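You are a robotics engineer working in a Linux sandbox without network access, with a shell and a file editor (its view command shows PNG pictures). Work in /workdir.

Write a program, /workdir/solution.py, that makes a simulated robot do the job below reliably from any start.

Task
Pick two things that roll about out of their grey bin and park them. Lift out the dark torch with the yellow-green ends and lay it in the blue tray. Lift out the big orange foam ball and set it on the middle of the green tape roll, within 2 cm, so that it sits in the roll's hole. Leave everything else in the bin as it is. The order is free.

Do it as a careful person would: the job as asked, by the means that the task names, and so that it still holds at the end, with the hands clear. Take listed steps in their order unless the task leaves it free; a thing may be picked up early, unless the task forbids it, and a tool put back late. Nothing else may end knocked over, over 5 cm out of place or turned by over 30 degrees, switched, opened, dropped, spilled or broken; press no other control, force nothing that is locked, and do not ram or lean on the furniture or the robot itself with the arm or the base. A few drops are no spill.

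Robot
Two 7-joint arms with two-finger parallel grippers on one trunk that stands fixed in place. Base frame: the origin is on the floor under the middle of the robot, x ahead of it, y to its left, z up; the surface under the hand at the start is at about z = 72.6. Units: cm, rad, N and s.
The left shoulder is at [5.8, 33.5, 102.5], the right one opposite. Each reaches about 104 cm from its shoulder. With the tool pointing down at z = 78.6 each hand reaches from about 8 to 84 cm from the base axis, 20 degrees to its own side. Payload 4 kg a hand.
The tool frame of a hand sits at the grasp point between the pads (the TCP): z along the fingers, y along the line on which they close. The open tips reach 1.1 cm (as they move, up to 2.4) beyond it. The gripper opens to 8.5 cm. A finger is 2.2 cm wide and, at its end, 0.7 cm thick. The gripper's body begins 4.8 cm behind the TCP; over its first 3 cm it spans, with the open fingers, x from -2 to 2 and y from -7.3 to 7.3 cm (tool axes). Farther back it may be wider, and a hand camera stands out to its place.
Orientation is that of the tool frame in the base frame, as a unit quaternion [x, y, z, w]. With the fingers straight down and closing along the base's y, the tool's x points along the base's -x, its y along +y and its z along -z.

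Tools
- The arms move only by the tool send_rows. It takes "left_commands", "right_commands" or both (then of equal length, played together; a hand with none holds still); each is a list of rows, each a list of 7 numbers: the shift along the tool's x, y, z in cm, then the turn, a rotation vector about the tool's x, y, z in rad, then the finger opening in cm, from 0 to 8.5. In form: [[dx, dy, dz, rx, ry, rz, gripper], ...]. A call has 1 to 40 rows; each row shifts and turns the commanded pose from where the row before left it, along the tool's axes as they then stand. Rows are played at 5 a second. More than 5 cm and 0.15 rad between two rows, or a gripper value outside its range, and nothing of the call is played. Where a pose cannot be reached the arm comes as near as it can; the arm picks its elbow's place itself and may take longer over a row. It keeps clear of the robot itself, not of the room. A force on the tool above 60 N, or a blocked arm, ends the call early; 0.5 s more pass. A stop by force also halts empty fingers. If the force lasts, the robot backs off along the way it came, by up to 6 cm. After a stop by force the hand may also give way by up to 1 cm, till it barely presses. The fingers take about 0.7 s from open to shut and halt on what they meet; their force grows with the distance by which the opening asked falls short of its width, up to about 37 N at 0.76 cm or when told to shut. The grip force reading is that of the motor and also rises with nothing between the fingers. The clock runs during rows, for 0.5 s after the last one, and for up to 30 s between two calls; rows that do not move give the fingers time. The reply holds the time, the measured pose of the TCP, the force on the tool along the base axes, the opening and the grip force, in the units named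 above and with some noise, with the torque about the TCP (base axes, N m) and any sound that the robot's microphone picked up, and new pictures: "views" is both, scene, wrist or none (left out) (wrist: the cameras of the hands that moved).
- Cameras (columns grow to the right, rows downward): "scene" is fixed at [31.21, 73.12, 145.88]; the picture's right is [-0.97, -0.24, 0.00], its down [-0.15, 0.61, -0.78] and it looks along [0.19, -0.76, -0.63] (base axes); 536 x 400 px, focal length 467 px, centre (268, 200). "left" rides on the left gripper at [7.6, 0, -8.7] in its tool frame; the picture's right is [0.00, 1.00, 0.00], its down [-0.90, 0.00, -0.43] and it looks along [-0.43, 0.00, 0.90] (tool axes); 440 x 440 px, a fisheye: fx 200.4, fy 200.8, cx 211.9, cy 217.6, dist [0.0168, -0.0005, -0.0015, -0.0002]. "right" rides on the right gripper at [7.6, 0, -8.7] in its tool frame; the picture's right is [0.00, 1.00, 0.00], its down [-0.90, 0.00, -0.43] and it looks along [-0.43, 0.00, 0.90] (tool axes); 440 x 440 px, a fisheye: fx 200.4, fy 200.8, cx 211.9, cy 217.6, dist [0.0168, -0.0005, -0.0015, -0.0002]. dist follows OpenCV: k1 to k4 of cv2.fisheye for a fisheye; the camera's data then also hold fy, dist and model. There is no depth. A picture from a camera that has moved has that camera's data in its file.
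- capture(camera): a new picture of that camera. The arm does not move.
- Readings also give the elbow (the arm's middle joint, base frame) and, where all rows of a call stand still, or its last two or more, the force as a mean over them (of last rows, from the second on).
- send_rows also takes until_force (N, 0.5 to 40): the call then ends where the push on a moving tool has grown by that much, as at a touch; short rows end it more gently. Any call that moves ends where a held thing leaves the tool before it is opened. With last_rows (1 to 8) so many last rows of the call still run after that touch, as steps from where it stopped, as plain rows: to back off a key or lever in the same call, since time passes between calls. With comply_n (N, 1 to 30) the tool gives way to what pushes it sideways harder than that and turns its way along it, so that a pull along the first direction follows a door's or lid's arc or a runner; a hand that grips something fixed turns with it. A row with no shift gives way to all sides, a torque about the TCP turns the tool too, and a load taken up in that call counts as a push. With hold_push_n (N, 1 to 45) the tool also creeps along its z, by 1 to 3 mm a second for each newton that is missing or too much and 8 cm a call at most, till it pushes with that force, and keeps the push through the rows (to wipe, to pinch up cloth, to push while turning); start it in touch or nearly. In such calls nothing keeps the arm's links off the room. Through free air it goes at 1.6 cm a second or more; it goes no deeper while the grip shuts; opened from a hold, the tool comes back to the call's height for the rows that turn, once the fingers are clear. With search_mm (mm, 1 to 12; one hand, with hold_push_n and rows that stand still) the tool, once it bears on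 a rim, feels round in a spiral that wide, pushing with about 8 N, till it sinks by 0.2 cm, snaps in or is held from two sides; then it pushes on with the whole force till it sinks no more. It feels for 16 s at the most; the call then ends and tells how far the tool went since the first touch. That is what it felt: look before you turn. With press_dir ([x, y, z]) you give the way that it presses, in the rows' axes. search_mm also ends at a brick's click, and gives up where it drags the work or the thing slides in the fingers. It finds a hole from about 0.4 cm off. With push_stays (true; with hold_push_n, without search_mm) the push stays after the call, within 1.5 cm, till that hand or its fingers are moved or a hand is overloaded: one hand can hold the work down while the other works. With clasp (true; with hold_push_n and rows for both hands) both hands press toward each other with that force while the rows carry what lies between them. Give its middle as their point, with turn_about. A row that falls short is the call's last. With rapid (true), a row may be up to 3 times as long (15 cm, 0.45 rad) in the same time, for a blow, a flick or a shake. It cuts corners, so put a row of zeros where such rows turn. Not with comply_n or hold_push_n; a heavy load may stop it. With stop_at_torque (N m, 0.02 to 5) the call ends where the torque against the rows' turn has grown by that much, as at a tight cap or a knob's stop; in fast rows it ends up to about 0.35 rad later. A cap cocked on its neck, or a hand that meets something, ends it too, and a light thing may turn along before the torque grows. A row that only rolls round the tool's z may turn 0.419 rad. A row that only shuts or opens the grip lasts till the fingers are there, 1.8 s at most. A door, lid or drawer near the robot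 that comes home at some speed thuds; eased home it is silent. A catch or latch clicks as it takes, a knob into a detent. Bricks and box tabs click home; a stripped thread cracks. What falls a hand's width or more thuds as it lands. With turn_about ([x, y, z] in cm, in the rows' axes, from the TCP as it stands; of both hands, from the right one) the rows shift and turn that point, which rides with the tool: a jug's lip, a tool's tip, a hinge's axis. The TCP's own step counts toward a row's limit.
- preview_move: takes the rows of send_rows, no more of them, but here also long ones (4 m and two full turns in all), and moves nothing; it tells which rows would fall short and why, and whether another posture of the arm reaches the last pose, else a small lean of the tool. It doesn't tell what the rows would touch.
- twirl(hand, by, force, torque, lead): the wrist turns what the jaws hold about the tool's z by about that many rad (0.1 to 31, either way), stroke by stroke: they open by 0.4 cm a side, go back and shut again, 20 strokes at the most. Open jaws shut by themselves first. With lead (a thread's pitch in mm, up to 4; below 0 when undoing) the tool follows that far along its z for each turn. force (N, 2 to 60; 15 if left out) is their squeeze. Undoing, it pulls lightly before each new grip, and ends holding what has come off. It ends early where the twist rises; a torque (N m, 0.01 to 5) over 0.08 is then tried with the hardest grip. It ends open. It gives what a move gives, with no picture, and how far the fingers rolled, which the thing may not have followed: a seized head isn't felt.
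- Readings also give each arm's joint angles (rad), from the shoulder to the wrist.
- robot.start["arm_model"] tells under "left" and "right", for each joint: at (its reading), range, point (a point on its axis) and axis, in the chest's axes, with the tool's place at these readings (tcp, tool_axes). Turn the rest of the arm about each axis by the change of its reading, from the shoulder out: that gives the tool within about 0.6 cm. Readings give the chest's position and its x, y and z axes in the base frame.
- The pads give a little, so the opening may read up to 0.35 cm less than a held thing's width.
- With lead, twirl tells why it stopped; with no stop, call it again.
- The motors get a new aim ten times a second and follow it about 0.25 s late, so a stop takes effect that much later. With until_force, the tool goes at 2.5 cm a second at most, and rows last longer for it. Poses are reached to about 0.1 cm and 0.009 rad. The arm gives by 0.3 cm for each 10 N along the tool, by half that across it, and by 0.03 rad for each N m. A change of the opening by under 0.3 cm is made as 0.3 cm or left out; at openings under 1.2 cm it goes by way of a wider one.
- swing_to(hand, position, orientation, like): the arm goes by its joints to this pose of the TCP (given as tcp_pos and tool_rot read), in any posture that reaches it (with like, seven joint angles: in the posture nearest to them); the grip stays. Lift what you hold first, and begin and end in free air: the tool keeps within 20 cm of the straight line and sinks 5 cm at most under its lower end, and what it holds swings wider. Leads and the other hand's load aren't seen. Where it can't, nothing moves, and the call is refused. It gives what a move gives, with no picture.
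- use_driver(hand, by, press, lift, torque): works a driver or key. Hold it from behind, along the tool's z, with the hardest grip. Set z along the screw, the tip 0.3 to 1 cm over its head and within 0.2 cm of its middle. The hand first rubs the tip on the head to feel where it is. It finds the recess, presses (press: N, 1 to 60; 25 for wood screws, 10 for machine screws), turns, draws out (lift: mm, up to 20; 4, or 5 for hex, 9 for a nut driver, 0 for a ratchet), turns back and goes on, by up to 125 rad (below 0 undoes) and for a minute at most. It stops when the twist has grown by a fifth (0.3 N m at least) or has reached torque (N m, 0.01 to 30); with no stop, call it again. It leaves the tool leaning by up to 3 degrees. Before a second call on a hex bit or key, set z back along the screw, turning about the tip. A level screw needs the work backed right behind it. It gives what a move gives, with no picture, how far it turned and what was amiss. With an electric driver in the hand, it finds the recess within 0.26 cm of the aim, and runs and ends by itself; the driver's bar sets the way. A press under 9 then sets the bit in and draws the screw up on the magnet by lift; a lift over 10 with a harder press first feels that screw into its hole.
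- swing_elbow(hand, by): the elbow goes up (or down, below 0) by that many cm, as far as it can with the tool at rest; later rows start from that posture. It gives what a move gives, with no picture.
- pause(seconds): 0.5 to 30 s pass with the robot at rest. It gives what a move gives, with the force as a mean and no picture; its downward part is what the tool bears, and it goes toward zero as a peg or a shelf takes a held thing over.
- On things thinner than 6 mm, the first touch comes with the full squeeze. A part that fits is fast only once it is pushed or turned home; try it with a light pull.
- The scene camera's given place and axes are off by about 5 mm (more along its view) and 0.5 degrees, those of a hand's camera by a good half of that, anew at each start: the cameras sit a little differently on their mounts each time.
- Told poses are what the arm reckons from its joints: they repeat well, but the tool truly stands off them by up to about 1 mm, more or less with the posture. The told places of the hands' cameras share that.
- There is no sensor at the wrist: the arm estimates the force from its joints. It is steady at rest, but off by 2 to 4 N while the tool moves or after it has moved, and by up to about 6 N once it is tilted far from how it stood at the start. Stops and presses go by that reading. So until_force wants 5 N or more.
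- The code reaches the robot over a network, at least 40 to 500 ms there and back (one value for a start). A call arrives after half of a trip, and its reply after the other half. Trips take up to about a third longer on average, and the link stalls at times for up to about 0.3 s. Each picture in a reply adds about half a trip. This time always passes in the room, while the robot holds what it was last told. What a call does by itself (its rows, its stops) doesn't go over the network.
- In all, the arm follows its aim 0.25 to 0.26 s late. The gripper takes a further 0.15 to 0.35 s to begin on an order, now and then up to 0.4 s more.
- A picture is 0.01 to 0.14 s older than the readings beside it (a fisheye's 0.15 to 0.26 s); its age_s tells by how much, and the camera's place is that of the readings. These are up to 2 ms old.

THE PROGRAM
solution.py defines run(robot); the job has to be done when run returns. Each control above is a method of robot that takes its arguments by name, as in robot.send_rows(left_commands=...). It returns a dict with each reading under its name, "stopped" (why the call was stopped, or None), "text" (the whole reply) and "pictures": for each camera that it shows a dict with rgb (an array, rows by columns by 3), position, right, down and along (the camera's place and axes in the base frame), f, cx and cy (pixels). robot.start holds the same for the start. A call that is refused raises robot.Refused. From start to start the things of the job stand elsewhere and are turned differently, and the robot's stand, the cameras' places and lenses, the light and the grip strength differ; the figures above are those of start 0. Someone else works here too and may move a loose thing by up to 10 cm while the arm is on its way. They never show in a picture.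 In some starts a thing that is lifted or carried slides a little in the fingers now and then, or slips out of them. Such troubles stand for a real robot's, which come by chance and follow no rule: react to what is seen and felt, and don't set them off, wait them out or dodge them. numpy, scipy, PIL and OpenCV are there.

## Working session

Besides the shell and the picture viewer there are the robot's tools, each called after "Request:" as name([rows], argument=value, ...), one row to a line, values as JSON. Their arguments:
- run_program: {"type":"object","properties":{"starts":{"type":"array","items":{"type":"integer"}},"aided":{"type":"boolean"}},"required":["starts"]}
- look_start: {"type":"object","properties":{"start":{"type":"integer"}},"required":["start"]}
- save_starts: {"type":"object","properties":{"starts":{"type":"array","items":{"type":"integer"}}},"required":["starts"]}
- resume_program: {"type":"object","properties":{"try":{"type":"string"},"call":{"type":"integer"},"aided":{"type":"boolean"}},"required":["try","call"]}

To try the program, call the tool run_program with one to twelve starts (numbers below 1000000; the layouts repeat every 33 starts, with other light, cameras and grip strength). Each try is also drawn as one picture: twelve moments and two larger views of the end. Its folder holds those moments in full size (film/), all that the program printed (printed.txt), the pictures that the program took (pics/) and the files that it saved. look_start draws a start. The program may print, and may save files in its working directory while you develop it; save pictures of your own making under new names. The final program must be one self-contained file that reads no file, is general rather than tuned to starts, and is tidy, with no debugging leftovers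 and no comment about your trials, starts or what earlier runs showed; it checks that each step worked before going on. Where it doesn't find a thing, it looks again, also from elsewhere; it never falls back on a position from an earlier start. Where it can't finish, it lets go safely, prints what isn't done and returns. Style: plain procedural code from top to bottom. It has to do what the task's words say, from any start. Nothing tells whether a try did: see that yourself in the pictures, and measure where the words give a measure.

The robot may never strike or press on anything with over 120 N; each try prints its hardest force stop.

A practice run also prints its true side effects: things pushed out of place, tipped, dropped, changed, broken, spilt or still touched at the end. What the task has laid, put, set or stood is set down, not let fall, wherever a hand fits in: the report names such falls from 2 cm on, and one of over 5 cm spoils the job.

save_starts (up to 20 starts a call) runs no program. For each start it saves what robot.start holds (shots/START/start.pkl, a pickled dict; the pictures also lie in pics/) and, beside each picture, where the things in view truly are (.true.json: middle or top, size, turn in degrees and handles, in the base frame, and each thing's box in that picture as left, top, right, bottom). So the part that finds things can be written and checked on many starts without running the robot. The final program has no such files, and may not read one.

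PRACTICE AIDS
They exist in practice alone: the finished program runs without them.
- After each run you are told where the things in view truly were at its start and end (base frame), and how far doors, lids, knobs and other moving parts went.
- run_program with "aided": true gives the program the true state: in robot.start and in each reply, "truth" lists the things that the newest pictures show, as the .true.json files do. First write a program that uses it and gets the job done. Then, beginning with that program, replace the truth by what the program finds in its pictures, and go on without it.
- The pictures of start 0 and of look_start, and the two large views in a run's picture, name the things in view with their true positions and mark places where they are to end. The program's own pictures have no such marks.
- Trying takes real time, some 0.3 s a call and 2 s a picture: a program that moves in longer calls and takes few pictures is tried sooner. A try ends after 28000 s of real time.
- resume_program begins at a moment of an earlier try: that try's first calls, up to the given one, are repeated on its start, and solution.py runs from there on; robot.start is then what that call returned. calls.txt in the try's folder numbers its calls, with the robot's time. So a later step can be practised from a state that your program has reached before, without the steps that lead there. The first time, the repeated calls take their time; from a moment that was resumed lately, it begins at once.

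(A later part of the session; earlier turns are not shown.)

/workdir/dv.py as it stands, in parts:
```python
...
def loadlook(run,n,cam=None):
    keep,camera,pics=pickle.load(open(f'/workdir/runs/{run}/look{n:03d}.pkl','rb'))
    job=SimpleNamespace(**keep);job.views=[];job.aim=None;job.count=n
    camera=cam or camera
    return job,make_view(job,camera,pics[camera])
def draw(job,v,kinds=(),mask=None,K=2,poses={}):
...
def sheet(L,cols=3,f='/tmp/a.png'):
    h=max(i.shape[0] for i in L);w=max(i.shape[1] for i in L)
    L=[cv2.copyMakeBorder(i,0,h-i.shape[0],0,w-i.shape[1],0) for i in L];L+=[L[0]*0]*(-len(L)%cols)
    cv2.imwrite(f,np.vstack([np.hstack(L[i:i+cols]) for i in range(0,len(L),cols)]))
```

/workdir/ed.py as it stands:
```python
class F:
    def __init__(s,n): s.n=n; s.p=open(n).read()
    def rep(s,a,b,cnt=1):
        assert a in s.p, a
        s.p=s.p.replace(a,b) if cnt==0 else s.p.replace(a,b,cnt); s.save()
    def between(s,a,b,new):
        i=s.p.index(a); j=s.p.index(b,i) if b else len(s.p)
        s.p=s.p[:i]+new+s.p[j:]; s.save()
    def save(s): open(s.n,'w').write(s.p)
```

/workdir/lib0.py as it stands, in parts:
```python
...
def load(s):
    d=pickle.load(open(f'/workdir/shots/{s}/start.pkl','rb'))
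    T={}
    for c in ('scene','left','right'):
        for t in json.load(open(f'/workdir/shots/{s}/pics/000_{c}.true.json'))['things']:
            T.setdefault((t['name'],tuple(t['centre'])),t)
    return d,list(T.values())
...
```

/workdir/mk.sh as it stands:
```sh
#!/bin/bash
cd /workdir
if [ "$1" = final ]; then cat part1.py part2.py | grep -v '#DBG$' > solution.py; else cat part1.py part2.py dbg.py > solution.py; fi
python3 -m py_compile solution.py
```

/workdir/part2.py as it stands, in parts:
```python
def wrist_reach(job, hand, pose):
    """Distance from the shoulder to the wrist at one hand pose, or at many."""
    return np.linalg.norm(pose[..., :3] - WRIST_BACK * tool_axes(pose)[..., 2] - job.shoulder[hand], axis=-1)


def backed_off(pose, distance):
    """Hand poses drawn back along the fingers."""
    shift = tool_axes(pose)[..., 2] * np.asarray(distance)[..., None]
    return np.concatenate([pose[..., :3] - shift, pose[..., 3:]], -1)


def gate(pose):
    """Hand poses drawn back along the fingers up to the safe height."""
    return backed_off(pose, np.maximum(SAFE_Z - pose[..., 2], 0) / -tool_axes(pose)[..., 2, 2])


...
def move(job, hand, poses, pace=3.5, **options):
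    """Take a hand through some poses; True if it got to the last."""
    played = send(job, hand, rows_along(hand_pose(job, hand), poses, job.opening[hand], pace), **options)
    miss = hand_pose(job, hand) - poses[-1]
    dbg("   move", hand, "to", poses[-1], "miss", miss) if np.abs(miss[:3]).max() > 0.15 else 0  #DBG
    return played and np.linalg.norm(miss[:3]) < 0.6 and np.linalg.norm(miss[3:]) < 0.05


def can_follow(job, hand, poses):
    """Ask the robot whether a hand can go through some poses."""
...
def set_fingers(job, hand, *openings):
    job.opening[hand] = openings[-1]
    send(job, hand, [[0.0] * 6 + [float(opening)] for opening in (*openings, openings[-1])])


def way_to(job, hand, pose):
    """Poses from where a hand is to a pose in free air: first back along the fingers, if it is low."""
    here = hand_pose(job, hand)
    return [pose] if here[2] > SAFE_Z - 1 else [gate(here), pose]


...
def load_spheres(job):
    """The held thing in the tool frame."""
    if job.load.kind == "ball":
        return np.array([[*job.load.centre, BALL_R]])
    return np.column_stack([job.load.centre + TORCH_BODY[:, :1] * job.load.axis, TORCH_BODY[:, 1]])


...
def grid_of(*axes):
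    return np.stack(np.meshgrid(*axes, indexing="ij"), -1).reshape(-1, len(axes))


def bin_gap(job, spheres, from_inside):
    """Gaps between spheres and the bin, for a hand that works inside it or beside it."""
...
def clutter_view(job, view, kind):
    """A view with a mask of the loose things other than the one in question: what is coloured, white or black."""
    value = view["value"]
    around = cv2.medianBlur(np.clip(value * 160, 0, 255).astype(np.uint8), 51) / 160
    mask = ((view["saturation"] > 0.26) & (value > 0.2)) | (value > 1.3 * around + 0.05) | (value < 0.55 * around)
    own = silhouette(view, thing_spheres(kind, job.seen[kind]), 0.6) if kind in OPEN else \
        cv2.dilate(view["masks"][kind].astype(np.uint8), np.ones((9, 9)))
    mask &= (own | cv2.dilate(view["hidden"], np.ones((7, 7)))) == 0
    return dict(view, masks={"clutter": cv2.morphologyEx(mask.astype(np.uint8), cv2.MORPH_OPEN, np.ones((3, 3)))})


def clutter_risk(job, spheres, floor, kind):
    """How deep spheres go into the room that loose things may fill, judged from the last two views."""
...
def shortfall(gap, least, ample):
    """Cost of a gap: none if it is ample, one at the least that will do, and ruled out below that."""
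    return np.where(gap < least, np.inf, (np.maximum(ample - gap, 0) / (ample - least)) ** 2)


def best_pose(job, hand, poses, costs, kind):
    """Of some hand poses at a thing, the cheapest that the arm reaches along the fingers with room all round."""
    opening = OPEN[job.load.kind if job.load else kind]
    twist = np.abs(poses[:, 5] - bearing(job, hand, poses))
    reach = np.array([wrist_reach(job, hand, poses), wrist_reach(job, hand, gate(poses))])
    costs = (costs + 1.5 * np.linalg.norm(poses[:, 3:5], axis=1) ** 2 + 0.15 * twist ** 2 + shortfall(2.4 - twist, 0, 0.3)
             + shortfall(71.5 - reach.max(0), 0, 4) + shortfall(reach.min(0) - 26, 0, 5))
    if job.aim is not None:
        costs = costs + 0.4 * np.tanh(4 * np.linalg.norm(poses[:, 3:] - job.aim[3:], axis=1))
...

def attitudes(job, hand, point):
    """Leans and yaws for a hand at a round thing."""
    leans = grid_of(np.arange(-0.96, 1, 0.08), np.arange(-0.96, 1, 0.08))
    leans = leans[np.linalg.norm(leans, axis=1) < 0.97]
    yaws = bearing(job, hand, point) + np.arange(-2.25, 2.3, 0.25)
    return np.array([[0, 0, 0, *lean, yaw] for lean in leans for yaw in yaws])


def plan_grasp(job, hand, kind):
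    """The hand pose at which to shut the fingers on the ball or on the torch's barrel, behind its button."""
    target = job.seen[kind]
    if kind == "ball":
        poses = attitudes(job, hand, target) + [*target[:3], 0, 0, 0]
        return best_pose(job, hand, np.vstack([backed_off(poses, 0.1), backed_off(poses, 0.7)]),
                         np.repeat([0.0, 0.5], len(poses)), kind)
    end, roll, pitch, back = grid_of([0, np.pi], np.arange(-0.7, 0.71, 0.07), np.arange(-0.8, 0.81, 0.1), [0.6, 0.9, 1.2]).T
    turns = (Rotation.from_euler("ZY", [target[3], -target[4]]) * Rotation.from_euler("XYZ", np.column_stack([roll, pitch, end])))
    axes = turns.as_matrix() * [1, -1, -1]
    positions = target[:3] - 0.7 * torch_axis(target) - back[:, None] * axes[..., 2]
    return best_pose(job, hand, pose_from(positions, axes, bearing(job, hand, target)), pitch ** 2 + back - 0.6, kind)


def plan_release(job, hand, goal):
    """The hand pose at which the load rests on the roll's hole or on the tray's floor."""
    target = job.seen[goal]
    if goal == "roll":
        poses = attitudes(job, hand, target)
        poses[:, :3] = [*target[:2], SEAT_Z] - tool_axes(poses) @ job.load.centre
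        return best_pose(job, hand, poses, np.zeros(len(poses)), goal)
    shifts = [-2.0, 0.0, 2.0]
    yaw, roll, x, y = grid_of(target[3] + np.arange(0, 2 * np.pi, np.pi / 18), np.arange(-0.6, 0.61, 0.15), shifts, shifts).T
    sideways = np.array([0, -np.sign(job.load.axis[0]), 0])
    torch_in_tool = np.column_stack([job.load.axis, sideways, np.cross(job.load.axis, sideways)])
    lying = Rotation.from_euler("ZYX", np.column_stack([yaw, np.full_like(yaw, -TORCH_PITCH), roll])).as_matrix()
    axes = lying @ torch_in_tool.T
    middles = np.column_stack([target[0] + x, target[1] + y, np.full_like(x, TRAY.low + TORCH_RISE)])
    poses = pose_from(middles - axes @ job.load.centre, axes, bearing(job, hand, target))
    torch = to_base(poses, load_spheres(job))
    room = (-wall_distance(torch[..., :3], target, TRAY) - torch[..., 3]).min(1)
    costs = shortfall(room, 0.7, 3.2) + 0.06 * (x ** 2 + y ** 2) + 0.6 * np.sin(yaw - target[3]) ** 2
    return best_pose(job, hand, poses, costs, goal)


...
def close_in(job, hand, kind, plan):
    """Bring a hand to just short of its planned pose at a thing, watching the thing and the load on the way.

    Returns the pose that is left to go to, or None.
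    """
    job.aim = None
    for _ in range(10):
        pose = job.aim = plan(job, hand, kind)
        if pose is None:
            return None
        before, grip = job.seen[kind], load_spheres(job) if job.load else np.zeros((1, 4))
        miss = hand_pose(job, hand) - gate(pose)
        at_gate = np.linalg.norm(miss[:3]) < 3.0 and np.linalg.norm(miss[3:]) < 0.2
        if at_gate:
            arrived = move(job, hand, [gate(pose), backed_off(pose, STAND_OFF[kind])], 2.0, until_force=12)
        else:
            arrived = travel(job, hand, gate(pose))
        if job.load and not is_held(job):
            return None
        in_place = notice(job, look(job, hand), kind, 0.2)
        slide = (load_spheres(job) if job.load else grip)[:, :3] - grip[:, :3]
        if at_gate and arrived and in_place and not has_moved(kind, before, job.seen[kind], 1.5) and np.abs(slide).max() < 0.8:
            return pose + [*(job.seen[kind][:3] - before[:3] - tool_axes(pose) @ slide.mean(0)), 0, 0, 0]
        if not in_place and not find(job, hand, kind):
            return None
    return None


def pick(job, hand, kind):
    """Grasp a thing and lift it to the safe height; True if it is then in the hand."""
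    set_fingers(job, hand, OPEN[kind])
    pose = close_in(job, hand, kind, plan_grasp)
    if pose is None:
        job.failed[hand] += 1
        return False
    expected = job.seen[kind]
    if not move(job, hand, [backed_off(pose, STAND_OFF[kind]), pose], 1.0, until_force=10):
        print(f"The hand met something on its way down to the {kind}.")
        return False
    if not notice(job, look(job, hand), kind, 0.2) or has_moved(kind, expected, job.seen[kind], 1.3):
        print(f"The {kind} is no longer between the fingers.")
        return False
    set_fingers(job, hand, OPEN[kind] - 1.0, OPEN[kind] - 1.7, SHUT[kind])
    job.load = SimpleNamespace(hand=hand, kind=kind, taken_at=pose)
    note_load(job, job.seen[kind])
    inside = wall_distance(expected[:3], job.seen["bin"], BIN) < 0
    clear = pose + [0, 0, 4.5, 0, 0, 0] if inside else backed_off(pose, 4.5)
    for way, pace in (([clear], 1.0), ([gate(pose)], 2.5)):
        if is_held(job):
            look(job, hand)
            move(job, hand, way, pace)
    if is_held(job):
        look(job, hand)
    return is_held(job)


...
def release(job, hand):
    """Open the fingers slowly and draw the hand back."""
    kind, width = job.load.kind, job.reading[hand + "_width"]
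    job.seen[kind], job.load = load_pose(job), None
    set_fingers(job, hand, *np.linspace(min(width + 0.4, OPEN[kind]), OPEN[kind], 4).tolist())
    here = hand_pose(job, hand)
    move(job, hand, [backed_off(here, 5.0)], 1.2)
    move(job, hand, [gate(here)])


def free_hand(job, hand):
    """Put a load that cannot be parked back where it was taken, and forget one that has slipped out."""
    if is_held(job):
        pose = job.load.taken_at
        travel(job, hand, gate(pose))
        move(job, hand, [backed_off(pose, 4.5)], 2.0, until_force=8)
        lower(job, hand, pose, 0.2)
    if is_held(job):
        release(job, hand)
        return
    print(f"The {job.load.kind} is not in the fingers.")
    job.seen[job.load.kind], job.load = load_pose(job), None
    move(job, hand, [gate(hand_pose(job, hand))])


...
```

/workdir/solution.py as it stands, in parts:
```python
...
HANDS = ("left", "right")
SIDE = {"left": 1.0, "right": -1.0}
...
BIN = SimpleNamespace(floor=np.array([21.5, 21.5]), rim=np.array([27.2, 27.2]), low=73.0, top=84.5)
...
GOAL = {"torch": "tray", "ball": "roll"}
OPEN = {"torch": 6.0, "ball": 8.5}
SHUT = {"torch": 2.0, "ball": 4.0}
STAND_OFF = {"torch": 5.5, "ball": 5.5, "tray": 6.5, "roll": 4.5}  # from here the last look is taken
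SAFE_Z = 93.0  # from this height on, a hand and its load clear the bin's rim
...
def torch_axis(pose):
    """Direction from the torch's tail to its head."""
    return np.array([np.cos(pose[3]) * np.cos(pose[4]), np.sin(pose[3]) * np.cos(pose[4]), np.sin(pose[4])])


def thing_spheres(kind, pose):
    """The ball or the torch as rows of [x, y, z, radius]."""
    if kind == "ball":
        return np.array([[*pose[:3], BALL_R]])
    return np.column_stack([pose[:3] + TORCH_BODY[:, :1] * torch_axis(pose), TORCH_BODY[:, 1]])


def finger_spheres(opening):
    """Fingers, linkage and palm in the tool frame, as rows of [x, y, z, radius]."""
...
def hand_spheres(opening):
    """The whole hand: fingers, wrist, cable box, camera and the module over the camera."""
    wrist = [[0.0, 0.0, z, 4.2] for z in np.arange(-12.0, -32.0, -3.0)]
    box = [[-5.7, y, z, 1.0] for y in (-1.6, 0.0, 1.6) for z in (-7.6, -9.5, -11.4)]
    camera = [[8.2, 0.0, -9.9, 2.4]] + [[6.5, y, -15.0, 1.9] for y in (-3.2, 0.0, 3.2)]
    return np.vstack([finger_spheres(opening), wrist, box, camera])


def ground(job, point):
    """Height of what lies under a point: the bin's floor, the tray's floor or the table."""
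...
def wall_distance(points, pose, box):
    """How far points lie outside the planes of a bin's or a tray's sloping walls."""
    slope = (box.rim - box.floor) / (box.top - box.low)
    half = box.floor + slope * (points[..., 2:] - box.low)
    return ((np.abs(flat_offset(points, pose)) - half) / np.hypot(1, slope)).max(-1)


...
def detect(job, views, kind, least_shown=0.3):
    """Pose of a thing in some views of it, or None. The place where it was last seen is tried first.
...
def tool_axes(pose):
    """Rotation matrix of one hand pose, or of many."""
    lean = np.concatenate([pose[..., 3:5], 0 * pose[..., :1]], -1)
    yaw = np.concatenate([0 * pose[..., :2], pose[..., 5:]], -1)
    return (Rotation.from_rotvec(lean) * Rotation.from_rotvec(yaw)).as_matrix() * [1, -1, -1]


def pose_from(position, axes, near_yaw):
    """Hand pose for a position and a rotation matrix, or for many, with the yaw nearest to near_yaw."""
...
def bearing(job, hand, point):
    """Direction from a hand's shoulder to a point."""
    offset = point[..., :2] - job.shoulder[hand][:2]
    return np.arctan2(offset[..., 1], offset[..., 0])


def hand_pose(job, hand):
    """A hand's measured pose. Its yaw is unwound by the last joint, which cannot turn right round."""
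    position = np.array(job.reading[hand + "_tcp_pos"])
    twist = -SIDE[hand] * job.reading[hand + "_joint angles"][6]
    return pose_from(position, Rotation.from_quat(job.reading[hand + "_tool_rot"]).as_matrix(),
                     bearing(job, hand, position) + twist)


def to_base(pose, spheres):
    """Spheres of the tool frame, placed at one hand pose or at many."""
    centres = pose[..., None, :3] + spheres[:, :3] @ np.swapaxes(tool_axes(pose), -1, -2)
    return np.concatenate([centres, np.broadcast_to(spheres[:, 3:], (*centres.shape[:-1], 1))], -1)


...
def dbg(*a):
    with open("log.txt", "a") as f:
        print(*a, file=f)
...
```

```bash
cd /workdir && python3 - <<'EOF'
from ed import F
a=F('part1.py');b=F('part2.py')
a.rep('''OPEN = {"torch": 6.0, "ball": 8.5}
SHUT = {"torch": 2.0, "ball": 4.0}
''','''OPENINGS = {"torch": (6.0, 5.2, 4.6), "ball": (8.5, 7.7, 7.0)}  # the narrower ones are for tight places
SHUT = {"torch": 2.0, "ball": 4.0}  # the opening asked in a grip
GRIPPED = {"torch": 3.6, "ball": 4.6}  # the opening that results
''')
b.between('def best_pose(','def attitudes','''def rate_poses(job, hand, poses, costs, kind, opening):
    """Add to the costs of hand poses at a thing for strain on the arm and for want of room round the hand."""
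    twist = np.abs(poses[:, 5] - bearing(job, hand, poses))
    reach = np.array([wrist_reach(job, hand, poses), wrist_reach(job, hand, gate(poses))])
    costs = (costs + 1.5 * np.linalg.norm(poses[:, 3:5], axis=1) ** 2 + 0.15 * twist ** 2 + shortfall(2.4 - twist, 0, 0.3)
             + shortfall(71.5 - reach.max(0), 0, 4) + shortfall(reach.min(0) - 26, 0, 5))
    if job.aim is not None:
        costs += 0.4 * np.tanh(4 * np.linalg.norm(poses[:, 3:] - job.aim[3:], axis=1))

    target, gripped = job.seen[kind], GRIPPED[job.load.kind if job.load else kind]
    floor, inside = ground(job, target), wall_distance(target[:3], job.seen["bin"], BIN) < 0
    tips = np.vstack([finger_spheres(width)[:4] for width in (gripped, (gripped + opening) / 2, opening)])
    body = np.vstack([tips, hand_spheres(opening)])

    def room_costs(placed):
        costs = shortfall((placed[..., 2] - placed[..., 3]).min(1) - floor, 0.2, 1.0)
        costs += shortfall(bin_gap(job, placed, inside).min(1), 0.2, 1.0)
        for obstacle, gap in (("tray", tray_gap), ("roll", roll_gap)):
            if obstacle in job.seen and not inside:
                costs += shortfall(gap(job, placed).min(1), 0.2, 1.2)
        return costs

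    costs += room_costs(to_base(poses, tips))
    keep = np.argsort(costs)[:min(np.isfinite(costs).sum(), 5000)]
    poses, placed = poses[keep], to_base(poses[keep], body)
    costs = costs[keep] + room_costs(placed[:, len(tips):]) + 2.5 * clutter_risk(job, placed, floor, kind)
    if kind == "torch":
        torch, palm = thing_spheres(kind, target), placed[:, body[:, 2] < -4.5, None]
        apart = np.linalg.norm(palm[..., :3] - torch[:, :3], axis=-1) - palm[..., 3] - torch[:, 3]
        costs += shortfall(apart.min((1, 2)), 0.4, 1.2)
    if job.load:
        placed = np.concatenate([placed, to_base(poses, load_spheres(job))], 1)
    backward = np.append(-tool_axes(poses)[:, :, 2], np.zeros((len(poses), 1)), 1)[:, None]
    gaps = np.min([bin_gap(job, placed + back * backward, inside).min(1) for back in (2, 4, 6.5, 9.5, 13)], 0)
    return poses, costs + 2 * shortfall(gaps, 0.5, 2.5 if inside else 3.5)


def best_pose(job, hand, poses, costs, kind, openings):
    """The cheapest of some hand poses at a thing that the arm reaches along the fingers, or None.

    A narrower opening is tried where a wider one leaves little room; the one chosen is kept in job.room.
    """
    choices = []
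    for extra, opening in enumerate(openings):
        rated, ratings = rate_poses(job, hand, poses, costs + extra, kind, opening)
        choices += [(cost, opening, pose) for cost, pose in zip(ratings, rated) if np.isfinite(cost)]
        if ratings.min(initial=np.inf) < 2.5:
            break
    choices.sort(key=lambda choice: choice[0])
    for _ in range(8):
        if choices:
            cost, job.room, pose = choices[0]
            dbg("   plan", kind, pose, "cost %.2f opening %.1f reach %.1f" % (cost, job.room, wrist_reach(job, hand, pose)))  #DBG
            if can_follow(job, hand, way_to(job, hand, gate(pose)) + [pose]):
                return pose
            choices = [choice for choice in choices if np.linalg.norm(choice[2][3:] - pose[3:]) > 0.22]
    return None


''')
b.between('def plan_grasp(','def plan_release','''def plan_grasp(job, hand, kind):
    """The hand pose at which to shut the fingers on the ball or on the torch's barrel, behind its button."""
    target = job.seen[kind]
    if kind == "ball":
        centred = attitudes(job, hand, target) + [*target[:3], 0, 0, 0]
        back = np.repeat([0.2, 0.7, 1.2], len(centred))
        poses, costs = backed_off(np.tile(centred, (3, 1)), back), back ** 2
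    else:
        end, roll, pitch, back = grid_of([0, np.pi], np.arange(-0.77, 0.78, 0.07), np.arange(-0.8, 0.81, 0.1),
                                         [0.6, 0.9, 1.2, 1.6]).T
        turns = Rotation.from_euler("XYZ", np.column_stack([roll, pitch, end]))
        axes = (Rotation.from_euler("ZY", [target[3], -target[4]]) * turns).as_matrix() * [1, -1, -1]
        positions = target[:3] - 0.6 * torch_axis(target) - back[:, None] * axes[..., 2]
        poses, costs = pose_from(positions, axes, bearing(job, hand, target)), pitch ** 2 + 2 * (back - 0.6) ** 2
    pose = best_pose(job, hand, poses, costs, kind, OPENINGS[kind])
    if pose is not None and job.opening[hand] != job.room:
        set_fingers(job, hand, job.room)
    return pose


''')
b.rep('return best_pose(job, hand, poses, np.zeros(len(poses)), goal)','return best_pose(job, hand, poses, np.zeros(len(poses)), goal, OPENINGS["ball"])')
b.rep('return best_pose(job, hand, poses, costs, goal)','return best_pose(job, hand, poses, costs, goal, OPENINGS["torch"])')
b.rep('if kind in OPEN else','if kind in GOAL else')
b.rep('''    set_fingers(job, hand, OPEN[kind])
    pose = close_in''','''    pose = close_in''')
b.rep('''    if not move(job, hand, [backed_off(pose, STAND_OFF[kind]), pose], 1.0, until_force=10):
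''','''    move(job, hand, [backed_off(pose, STAND_OFF[kind]), pose], 1.0, until_force=10)
    if np.linalg.norm(hand_pose(job, hand)[:3] - pose[:3]) > 0.6:
''')
b.rep('set_fingers(job, hand, OPEN[kind] - 1.0, OPEN[kind] - 1.7, SHUT[kind])','set_fingers(job, hand, *np.linspace(job.room, SHUT[kind], 5)[1:])')
b.rep('set_fingers(job, hand, *np.linspace(min(width + 0.4, OPEN[kind]), OPEN[kind], 4).tolist())','set_fingers(job, hand, *np.linspace(min(width + 0.3, job.room), job.room, 4))')
b.rep('''    job.opening[hand] = openings[-1]
''','''    job.opening[hand] = float(openings[-1])
''')
b.rep('taken_at=pose)','taken_at=pose, room=job.room)')
b.rep('        pose = job.load.taken_at\n','        pose, job.room = job.load.taken_at, job.load.room\n')
EOF
./mk.sh && cat > tplan.py <<'EOF'
import time,sys
import solution as S
from solution import *
S.can_follow=lambda *a:True; S.set_fingers=lambda *a:None; S.way_to=lambda *a:[]
last={}
S.dbg=lambda *a:last.update(a=a)
def mk(binxy):
    return SimpleNamespace(seen={'bin':np.array([*binxy,84.5,0,0])},views=[],load=None,aim=None,opening={h:8.5 for h in HANDS},shoulder={h:np.array([6,33*SIDE[h],102.5]) for h in HANDS})
def show(j,hand,kind):
    t0=time.time();p=plan_grasp(j,hand,kind)
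    if p is None: return '   --    '
    c=last['a'][3].split();return '%4.1f/%s '%(float(c[1]),c[3])
if __name__=='__main__':
    j=mk((76,1));t0=time.time()
    for yaw in (-0.07,0.06,0.4,1.57,3.1):
        o=''
        for gap in (3,2,1,0.5,0.2,0):
            q=np.array([70,10,75.3,yaw,0.04]);s=thing_spheres('torch',q)
            q[1]+=((-wall_distance(s[:,:3]*[0,1,1]+[76,0,0],j.seen['bin'],BIN)-s[:,3]).min()-gap)/0.896
            j.seen['torch']=q;o+='y%.1f '%q[1]+show(j,'left','torch')
        print(yaw,o,round(time.time()-t0))
    for b in ((76,1),(71,6)):
        j=mk(b)
        for dx in (19.4,18,16,10,0,-10,-19.4):
            o=''
            for dy in (19.4,0,-12,-17,-18.5,-19.4):
                j.seen['ball']=np.array([b[0]+dx,b[1]+dy,76.3,0,0]);o+=show(j,'right' if dy<10 else 'left','ball')
            print(b,dx,o,round(time.time()-t0))
EOF
python3 tplan.py
```

```text
-0.07 y17.4  0.2/6.0 y18.5  0.6/6.0 y19.6  2.8/6.0 y20.2  4.3/6.0 y20.5  5.8/6.0 y20.8  7.1/5.2  0
0.06 y16.8  0.3/6.0 y17.9  0.3/6.0 y19.0  1.2/6.0 y19.6  2.4/6.0 y19.9  3.0/6.0 y20.2  3.6/6.0  1
0.4 y14.8  0.3/6.0 y15.9  0.3/6.0 y17.0  0.3/6.0 y17.6  0.3/6.0 y17.9  0.3/6.0 y18.1  0.3/6.0  1
1.57 y11.0  0.6/6.0 y12.1  0.6/6.0 y13.2  0.6/6.0 y13.8  0.6/6.0 y14.1  0.6/6.0 y14.3  0.6/6.0  2
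3.1 y16.9  0.3/6.0 y18.0  0.3/6.0 y19.2  1.5/6.0 y19.7  2.9/6.0 y20.0  3.8/6.0 y20.3  4.5/6.0  2
(76, 1) 19.4  4.8/8.5  2.3/8.5  1.3/8.5  1.9/8.5  3.2/8.5  4.8/8.5  5
(76, 1) 18  3.6/8.5  1.6/8.5  1.1/8.5  1.6/8.5  2.8/8.5  3.9/8.5  7
(76, 1) 16  2.8/8.5  1.3/8.5  0.9/8.5  1.4/8.5  2.3/8.5  3.0/8.5  10
(76, 1) 10  1.3/8.5  0.7/8.5  0.4/8.5  0.7/8.5  1.1/8.5  1.4/8.5  13
(76, 1) 0  0.4/8.5  0.2/8.5  0.1/8.5  0.1/8.5  0.3/8.5  0.4/8.5  16
(76, 1) -10  0.3/8.5  0.1/8.5  0.0/8.5  0.1/8.5  0.2/8.5  0.3/8.5  21
(76, 1) -19.4  2.1/8.5  0.1/8.5  0.1/8.5  0.2/8.5  1.0/8.5  2.2/8.5  23
(71, 6) 19.4  2.4/8.5  1.6/8.5  0.9/8.5  1.3/8.5  2.3/8.5  2.9/8.5  25
(71, 6) 18  1.8/8.5  1.2/8.5  0.7/8.5  1.2/8.5  1.8/8.5  2.5/8.5  27
(71, 6) 16  1.3/8.5  1.0/8.5  0.6/8.5  1.0/8.5  1.4/8.5  1.9/8.5  29
(71, 6) 10  0.6/8.5  0.5/8.5  0.3/8.5  0.4/8.5  0.8/8.5  0.9/8.5  32
(71, 6) 0  0.3/8.5  0.2/8.5  0.1/8.5  0.1/8.5  0.2/8.5  0.4/8.5  36
(71, 6) -10  0.3/8.5  0.1/8.5  0.0/8.5  0.1/8.5  0.2/8.5  0.3/8.5  40
(71, 6) -19.4  1.9/8.5  0.1/8.5  0.1/8.5  0.2/8.5  1.0/8.5  2.1/8.5  42
```

```bash
cd /workdir && python3 - <<'EOF'
from ed import F
b=F('part2.py')
b.rep('''    pose = best_pose(job, hand, poses, costs, kind, OPENINGS[kind])
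    if pose is not None and job.opening[hand] != job.room:
        set_fingers(job, hand, job.room)
    return pose
''','''    return best_pose(job, hand, poses, costs, kind, OPENINGS[kind])
''')
b.rep('''        before, grip = job.seen[kind], load_spheres''','''        if not job.load and job.opening[hand] != job.room:
            set_fingers(job, hand, job.room)
        before, grip = job.seen[kind], load_spheres''')
b.rep('keep = np.argsort(costs)[:min(np.isfinite(costs).sum(), 5000)]','keep = np.argsort(costs)[:np.clip(np.isfinite(costs).sum(), 1, 5000)]')
EOF
./mk.sh && python3 - <<'EOF'
from tplan import *
j=mk((76,1));j.seen['ball']=np.array([130,60,75.3,0,0]);print(show(j,'right','ball'))
j.seen['torch']=np.array([130,60,75.3,0,0]);print(show(j,'right','torch'))
from dv import loadlook
j,v=loadlook('008_start12',6);j.views=[v];j.opening={h:8.5 for h in HANDS}
j.seen['torch']=detect(j,[v],'torch');print(show(j,'left','torch'),last)
j.seen['torch']=np.array([130,60,75.3,0,0]);print(show(j,'right','torch'))
EOF
```

```text
   --    
   --    
 3.1/6.0  {'a': ('   plan', 'torch', array([64.49, 19.28, 76.78,  0.34, -0.07, -0.09]), 'cost 3.15 opening 6.0 reach 61.4')}
   --    
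```

Request:
run_program(starts=[12,15,16,17,18], aided=true)

```text
start 12: the program ran to its end; ended at 123 s after 78 calls; force stops 0; side effects: none; picture: runs/009_start12/film.png
truly, at the start (base frame, cm): torch middle [65.7, 18.0, 75.3], turned -4.0 degrees; sorting tray middle [31.5, 28.3, 74.0], turned 83.0 degrees; big foam ball middle [81.7, -15.5, 76.3], turned -63.0 degrees; insulating tape middle [38.8, -7.8, 72.9], turned 75.0 degrees; stacking cup middle [57.0, -13.0, 75.1], turned -90.0 degrees; pill bottle lid middle [53.3, 9.5, 77.7], turned 110.0 degrees; toy block middle [53.4, 18.2, 74.5], turned -62.0 degrees; pill bottle middle [53.3, 9.5, 75.5], turned 110.0 degrees; sleeved eraser middle [61.5, -1.5, 73.6], turned -40.0 degrees; long toy block middle [67.5, -14.5, 74.5], turned -75.0 degrees; marker cap middle [73.9, -7.2, 73.9], turned 158.0 degrees; marker middle [75.9, -2.5, 73.7], turned 158.0 degrees; small eraser middle [78.4, 20.3, 73.7], turned -86.0 degrees
truly, at the end (base frame, cm): torch middle [31.3, 27.8, 74.7], turned 34.0 degrees; sorting tray middle [31.5, 28.3, 74.0], turned 83.0 degrees; big foam ball middle [38.8, -7.7, 76.7], turned -80.0 degrees; insulating tape middle [38.8, -7.7, 72.9], turned 75.0 degrees; clip box middle [50.5, -57.2, 73.3], turned -10.0 degrees; long toy block middle [53.0, -49.0, 73.5], turned -65.0 degrees; torch button middle [33.5, 28.5, 76.7], slid to -0.0 (shut 0.0, open 0.2); kitchen scale tare button middle [51.4, -77.0, 73.9], slid to -0.0 (shut 0.0, open 0.2); kitchen scale middle [60.0, -71.5, 72.9], turned -90.0 degrees; checker board middle [67.5, -50.0, 72.5], turned -86.0 degrees
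truly, parts that move: kitchen scale tare button slides from 0 (shut) to 2 (open) mm: -0 at the start, -0 to -0 on the way, -0 at the end; torch button slides from 0 (shut) to 2 (open) mm: -0 at the start, -0 to -0 on the way, -0 at the end; tape measure tab slides from 0 (shut) to 110 (open) mm: -0 at the start, -0 to -0 on the way, -0 at the end; peg jaw turns from 0 (shut) to 22 (open) degrees: -0 at the start, -0 to -0 on the way, -0 at the end
Done: the torch rests at the tray.
Done: the ball rests at the roll.

start 15: the program ran to its end; ended at 142 s after 78 calls; force stops 0; side effects: none; picture: runs/009_start15/film.png
truly, at the start (base frame, cm): torch middle [65.7, 13.0, 75.3], turned -4.0 degrees; sorting tray middle [35.4, 24.5, 74.0], turned 83.0 degrees; big foam ball middle [77.0, -21.5, 76.3], turned -172.0 degrees; insulating tape middle [31.9, -13.7, 72.9], turned 51.0 degrees; stacking cup middle [57.0, -18.0, 75.1], turned -90.0 degrees; toy block middle [53.4, 13.2, 74.5], turned -62.0 degrees; pill bottle lid middle [53.3, 4.5, 77.7], turned 110.0 degrees; long toy block middle [67.5, -19.5, 74.5], turned -75.0 degrees; pill bottle middle [53.3, 4.5, 75.5], turned 110.0 degrees; sleeved eraser middle [61.5, -6.5, 73.6], turned -40.0 degrees; marker cap middle [73.9, -12.2, 73.9], turned 158.0 degrees; long toy block middle [53.0, -54.0, 73.5], turned -65.0 degrees; marker middle [75.9, -7.5, 73.7], turned 158.0 degrees; small eraser middle [78.4, 15.3, 73.7], turned -86.0 degrees
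truly, at the end (base frame, cm): torch middle [33.5, 24.8, 74.7], turned -48.0 degrees; sorting tray middle [35.4, 24.5, 74.0], turned 83.0 degrees; big foam ball middle [31.9, -13.8, 76.7], turned 158.0 degrees; insulating tape middle [31.9, -13.8, 72.9], turned 51.0 degrees; clip box middle [50.5, -62.2, 73.3], turned -10.0 degrees; long toy block middle [53.0, -54.0, 73.5], turned -65.0 degrees; torch button middle [34.5, 22.8, 76.7], slid to -0.0 (shut 0.0, open 0.2); kitchen scale tare button middle [51.4, -82.0, 73.9], slid to -0.0 (shut 0.0, open 0.2); checker board middle [67.5, -55.0, 72.5], turned -86.0 degrees; kitchen scale middle [60.0, -76.5, 72.9], turned -90.0 degrees
truly, parts that move: kitchen scale tare button slides from 0 (shut) to 2 (open) mm: -0 at the start, -0 to -0 on the way, -0 at the end; tape measure tab slides from 0 (shut) to 110 (open) mm: -0 at the start, -0 to -0 on the way, -0 at the end; torch button slides from 0 (shut) to 2 (open) mm: -0 at the start, -0 to -0 on the way, -0 at the end; peg jaw turns from 0 (shut) to 22 (open) degrees: -0 at the start, -0 to -0 on the way, -0 at the end
Done: the torch rests at the tray.
Done: the ball rests at the roll.

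start 16: the program ran to its end; ended at 118 s after 78 calls; force stops 0; side effects: none; picture: runs/009_start16/film.png
truly, at the start (base frame, cm): torch middle [65.7, 18.0, 75.3], turned -4.0 degrees; sorting tray middle [32.8, 25.5, 74.0], turned 27.0 degrees; big foam ball middle [80.3, -15.5, 76.3], turned 16.0 degrees; insulating tape middle [40.5, -12.4, 72.9], turned 92.0 degrees; stacking cup middle [57.0, -13.0, 75.1], turned -90.0 degrees; long toy block middle [67.5, -14.5, 74.5], turned -75.0 degrees; toy block middle [53.4, 18.2, 74.5], turned -62.0 degrees; sleeved eraser middle [61.5, -1.5, 73.6], turned -40.0 degrees; pill bottle lid middle [53.3, 9.5, 77.7], turned 110.0 degrees; pill bottle middle [53.3, 9.5, 75.5], turned 110.0 degrees; marker cap middle [73.9, -7.2, 73.9], turned 158.0 degrees; marker middle [75.9, -2.5, 73.7], turned 158.0 degrees; small eraser middle [78.4, 20.3, 73.7], turned -86.0 degrees; long toy block middle [53.0, -49.0, 73.5], turned -65.0 degrees; small pale toy block middle [81.7, 20.1, 74.3], turned -82.0 degrees; tape measure middle [81.5, 11.9, 74.9], turned -10.0 degrees
truly, at the end (base frame, cm): torch middle [32.8, 25.6, 74.7], turned -54.0 degrees; sorting tray middle [32.8, 25.5, 74.0], turned 27.0 degrees; big foam ball middle [40.5, -12.4, 76.7], turned 20.0 degrees; insulating tape middle [40.5, -12.4, 72.9], turned 92.0 degrees; clip box middle [50.5, -57.2, 73.3], turned -10.0 degrees; long toy block middle [53.0, -49.0, 73.5], turned -65.0 degrees; kitchen scale tare button middle [51.4, -77.0, 73.9], slid to -0.0 (shut 0.0, open 0.2); kitchen scale middle [60.0, -71.5, 72.9], turned -90.0 degrees; torch button middle [33.7, 23.5, 76.7], slid to -0.0 (shut 0.0, open 0.2);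 checker board middle [67.5, -50.0, 72.5], turned -86.0 degrees
truly, parts that move: kitchen scale tare button slides from 0 (shut) to 2 (open) mm: -0 at the start, -0 to -0 on the way, -0 at the end; torch button slides from 0 (shut) to 2 (open) mm: -0 at the start, -0 to -0 on the way, -0 at the end; tape measure tab slides from 0 (shut) to 110 (open) mm: -0 at the start, -0 to -0 on the way, -0 at the end; peg jaw turns from 0 (shut) to 22 (open) degrees: -0 at the start, -0 to -0 on the way, -0 at the end
Done: the torch rests at the tray.
Done: the ball rests at the roll.

start 17: the program ran to its end; ended at 141 s after 78 calls; force stops 0; side effects: none; picture: runs/009_start17/film.png
truly, at the start (base frame, cm): torch middle [65.7, 18.0, 75.3], turned -4.0 degrees; sorting tray middle [35.3, 37.5, 74.0], turned -87.0 degrees; big foam ball middle [80.8, -15.7, 76.3], turned 155.0 degrees; insulating tape middle [38.6, -37.4, 72.9], turned 151.0 degrees; pill bottle lid middle [53.3, 9.5, 77.7], turned 110.0 degrees; toy block middle [53.4, 18.2, 74.5], turned -62.0 degrees; pill bottle middle [53.3, 9.5, 75.5], turned 110.0 degrees; stacking cup middle [57.0, -13.0, 75.1], turned -90.0 degrees; sleeved eraser middle [61.5, -1.5, 73.6], turned -40.0 degrees; long toy block middle [67.5, -14.5, 74.5], turned -75.0 degrees; small eraser middle [78.4, 20.3, 73.7], turned -86.0 degrees; marker cap middle [73.9, -7.2, 73.9], turned 158.0 degrees
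truly, at the end (base frame, cm): torch middle [35.1, 37.3, 74.7], turned 3.0 degrees; sorting tray middle [35.3, 37.5, 74.0], turned -87.0 degrees; big foam ball middle [38.6, -37.4, 76.7], turned 178.0 degrees; insulating tape middle [38.6, -37.4, 72.9], turned 151.0 degrees; torch button middle [37.3, 36.8, 76.7], slid to -0.0 (shut 0.0, open 0.2); clip box middle [50.5, -57.2, 73.3], turned -10.0 degrees; long toy block middle [53.0, -49.0, 73.5], turned -65.0 degrees; kitchen scale tare button middle [51.4, -77.0, 73.9], slid to -0.0 (shut 0.0, open 0.2); kitchen scale middle [60.0, -71.5, 72.9], turned -90.0 degrees; checker board middle [67.5, -50.0, 72.5], turned -86.0 degrees
truly, parts that move: kitchen scale tare button slides from 0 (shut) to 2 (open) mm: -0 at the start, -0 to -0 on the way, -0 at the end; torch button slides from 0 (shut) to 2 (open) mm: -0 at the start, -0 to -0 on the way, -0 at the end; tape measure tab slides from 0 (shut) to 110 (open) mm: -0 at the start, -0 to -0 on the way, -0 at the end; peg jaw turns from 0 (shut) to 22 (open) degrees: -0 at the start, -0 to -0 on the way, -0 at the end
Done: the torch rests at the tray.
Done: the ball rests at the roll.

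start 18: the program ran to its end; ended at 165 s after 102 calls; force stops 0; side effects: none; picture: runs/009_start18/film.png
truly, at the start (base frame, cm): torch middle [70.7, 23.0, 75.3], turned -4.0 degrees; sorting tray middle [38.5, 36.0, 74.0], turned -157.0 degrees; big foam ball middle [87.8, -9.8, 76.3], turned -150.0 degrees; insulating tape middle [33.4, -27.1, 72.9], turned 94.0 degrees; pill bottle lid middle [58.3, 14.5, 77.7], turned 110.0 degrees; toy block middle [58.4, 23.2, 74.5], turned -62.0 degrees; pill bottle middle [58.3, 14.5, 75.5], turned 110.0 degrees; stacking cup middle [62.0, -8.0, 75.1], turned -90.0 degrees; long toy block middle [72.5, -9.5, 74.5], turned -75.0 degrees; sleeved eraser middle [66.5, 3.5, 73.6], turned -40.0 degrees; long toy block middle [58.0, -44.0, 73.5], turned -65.0 degrees; marker cap middle [78.9, -2.2, 73.9], turned 158.0 degrees; small eraser middle [83.4, 25.3, 73.7], turned -86.0 degrees; clip box middle [55.5, -52.2, 73.3], turned -10.0 degrees
truly, at the end (base frame, cm): torch middle [38.2, 36.1, 74.7], turned -58.0 degrees; sorting tray middle [38.5, 36.0, 74.0], turned -157.0 degrees; big foam ball middle [33.4, -27.0, 76.7], turned -131.0 degrees; insulating tape middle [33.4, -27.0, 72.9], turned 94.0 degrees; torch button middle [38.9, 34.0, 76.7], slid to -0.0 (shut 0.0, open 0.2); clip box middle [55.5, -52.2, 73.3], turned -10.0 degrees; long toy block middle [58.0, -44.0, 73.5], turned -65.0 degrees; kitchen scale tare button middle [56.4, -72.0, 73.9], slid to -0.0 (shut 0.0, open 0.2); kitchen scale middle [65.0, -66.5, 72.9], turned -90.0 degrees
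truly, parts that move: kitchen scale tare button slides from 0 (shut) to 2 (open) mm: -0 at the start, -0 to -0 on the way, -0 at the end; torch button slides from 0 (shut) to 2 (open) mm: -0 at the start, -0 to -0 on the way, -0 at the end; tape measure tab slides from 0 (shut) to 110 (open) mm: -0 at the start, -0 to -0 on the way, -0 at the end; peg jaw turns from 0 (shut) to 22 (open) degrees: -0 at the start, -0 to -0 on the way, -0 at the end
The ball is no longer between the fingers.
The ball is no longer between the fingers.
Done: the torch rests at the tray.
Done: the ball rests at the roll.
```

```bash
cd /workdir && grep -n "ball\|^t.* r " runs/009_start18/log.txt | cut -c1-150 | sed -n 3,36p; python3 - <<'EOF'
from dv import *
L=[]
for n in (14,15,19,23):
    j,v=loadlook('009_start18',n)
    t=np.array([*j.truth['big foam ball']['centre'],0,0])
    L.append(draw(j,v,['ball'],'ball',K=2,poses={'ball':t})[200:750,100:750])
sheet(L,2)
EOF
```

```text
45:t70 r [ 74.1   -9.59 103.     0.13  -0.38   0.17] F [-0.7, 0.1, -0.8] w 8.52 0.1
46:   #12 right ball [87.96 -9.76 76.3   0.    0.  ] (1.0, 1.0, 1.0) truth [87.8, -9.8, 76.3] -150.0
48:   plan ball [87.84 -9.75 76.46 -0.08 -0.64  0.03] cost 0.73 opening 8.5 reach 68.3
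49:t74 r [75.38 -8.17 93.   -0.08 -0.64  0.02] F [-0.7, 0.1, 0.6] w 8.52 0.1
50:   #13 right ball [87.9 -9.9 76.3  0.   0. ] (1.0, 1.0, 1.0) truth [87.8, -9.8, 76.3] -150.0
51:   plan ball [87.78 -9.89 76.46 -0.08 -0.64  0.02] cost 0.75 opening 8.5 reach 68.2
52:t82 r [84.58 -9.6  80.86 -0.08 -0.64  0.02] F [-0.4, -0.2, 0.1] w 8.52 0.0
53:   #14 right ball [87.8  -9.79 76.29  0.    0.  ] (1.0, 1.0, 1.0) truth [87.8, -9.8, 76.3] -150.0
54:t85 r [87.66 -9.79 76.41 -0.09 -0.64  0.03] F [-0.4, 0.4, -1.2] w 8.52 0.0
55:   #15 right ball None  truth [87.8, -9.8, 76.3] -150.0
57:t89 r [ 73.9   -9.8  103.04   0.13  -0.38   0.17] F [-1.2, -0.2, -0.5] w 8.52 0.0
58:   #16 right ball [87.91 -9.79 76.3   0.    0.  ] (1.0, 1.0, 1.0) truth [87.8, -9.8, 76.3] -150.0
60:   plan ball [87.79 -9.78 76.46 -0.08 -0.64  0.03] cost 0.73 opening 8.5 reach 68.3
61:t92 r [75.5  -8.28 92.99 -0.08 -0.64  0.03] F [-0.7, -0.3, 0.6] w 8.52 0.0
62:   #17 right ball [87.84 -9.84 76.3   0.    0.  ] (1.0, 1.0, 1.0) truth [87.8, -9.8, 76.3] -150.0
63:   plan ball [87.72 -9.82 76.46 -0.08 -0.64  0.03] cost 0.72 opening 8.5 reach 68.2
64:t101 r [84.43 -9.41 80.86 -0.08 -0.64  0.03] F [-1.4, 0.3, -1.0] w 8.52 0.1
65:   #18 right ball [87.87 -9.81 76.29  0.    0.  ] (1.0, 1.0, 1.0) truth [87.8, -9.8, 76.3] -150.0
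66:t104 r [87.82 -9.79 76.39 -0.08 -0.64  0.02] F [-0.6, 0.2, -0.4] w 8.52 0.0
67:   #19 right ball None  truth [87.8, -9.8, 76.3] -150.0
69:t108 r [ 74.02  -9.9  103.15   0.13  -0.38   0.16] F [-0.7, 0.9, -1.0] w 8.52 0.0
71:   #20 right ball [87.83 -9.67 76.3   0.    0.  ] (1.0, 1.0, 1.0) truth [87.8, -9.8, 76.3] -150.0
73:   plan ball [87.71 -9.65 76.46 -0.08 -0.64  0.03] cost 0.72 opening 8.5 reach 68.2
74:t112 r [75.36 -8.07 92.89 -0.08 -0.64  0.03] F [0.4, -0.1, -0.6] w 8.52 0.1
75:   #21 right ball [87.85 -9.81 76.3   0.    0.  ] (1.0, 1.0, 1.0) truth [87.8, -9.8, 76.3] -150.0
76:   plan ball [87.73 -9.8  76.46 -0.08 -0.64  0.03] cost 0.73 opening 8.5 reach 68.2
77:t120 r [84.49 -9.36 80.85 -0.08 -0.64  0.03] F [-0.7, 0.4, -0.2] w 8.52 0.0
78:   #22 right ball [87.86 -9.79 76.29  0.    0.  ] (1.0, 1.0, 1.0) truth [87.8, -9.8, 76.3] -150.0
79:t123 r [87.73 -9.83 76.38 -0.08 -0.64  0.03] F [0.7, 0.4, -0.9] w 8.52 0.1
80:   #23 right ball [87.84 -9.81 76.27  0.    0.  ] (1.0, 0.92, 1.0) truth [87.8, -9.8, 76.3] -150.0
81:t126 r [87.68 -9.79 76.42 -0.08 -0.64  0.02] F [0.6, 0.2, -0.6] w 4.83 14.0
83:t128 r [87.72 -9.77 80.99 -0.08 -0.64  0.02] F [-0.2, -0.4, -1.2] w 4.77 15.3
85:t131 r [75.36 -8.23 92.94 -0.08 -0.64  0.03] F [-0.5, -0.2, -1.9] w 4.77 15.1
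88:t136 r [ 34.95 -27.02  92.92  -0.     0.08   0.22] F [-0.9, 0.3, -0.6] w 4.77 14.6
```

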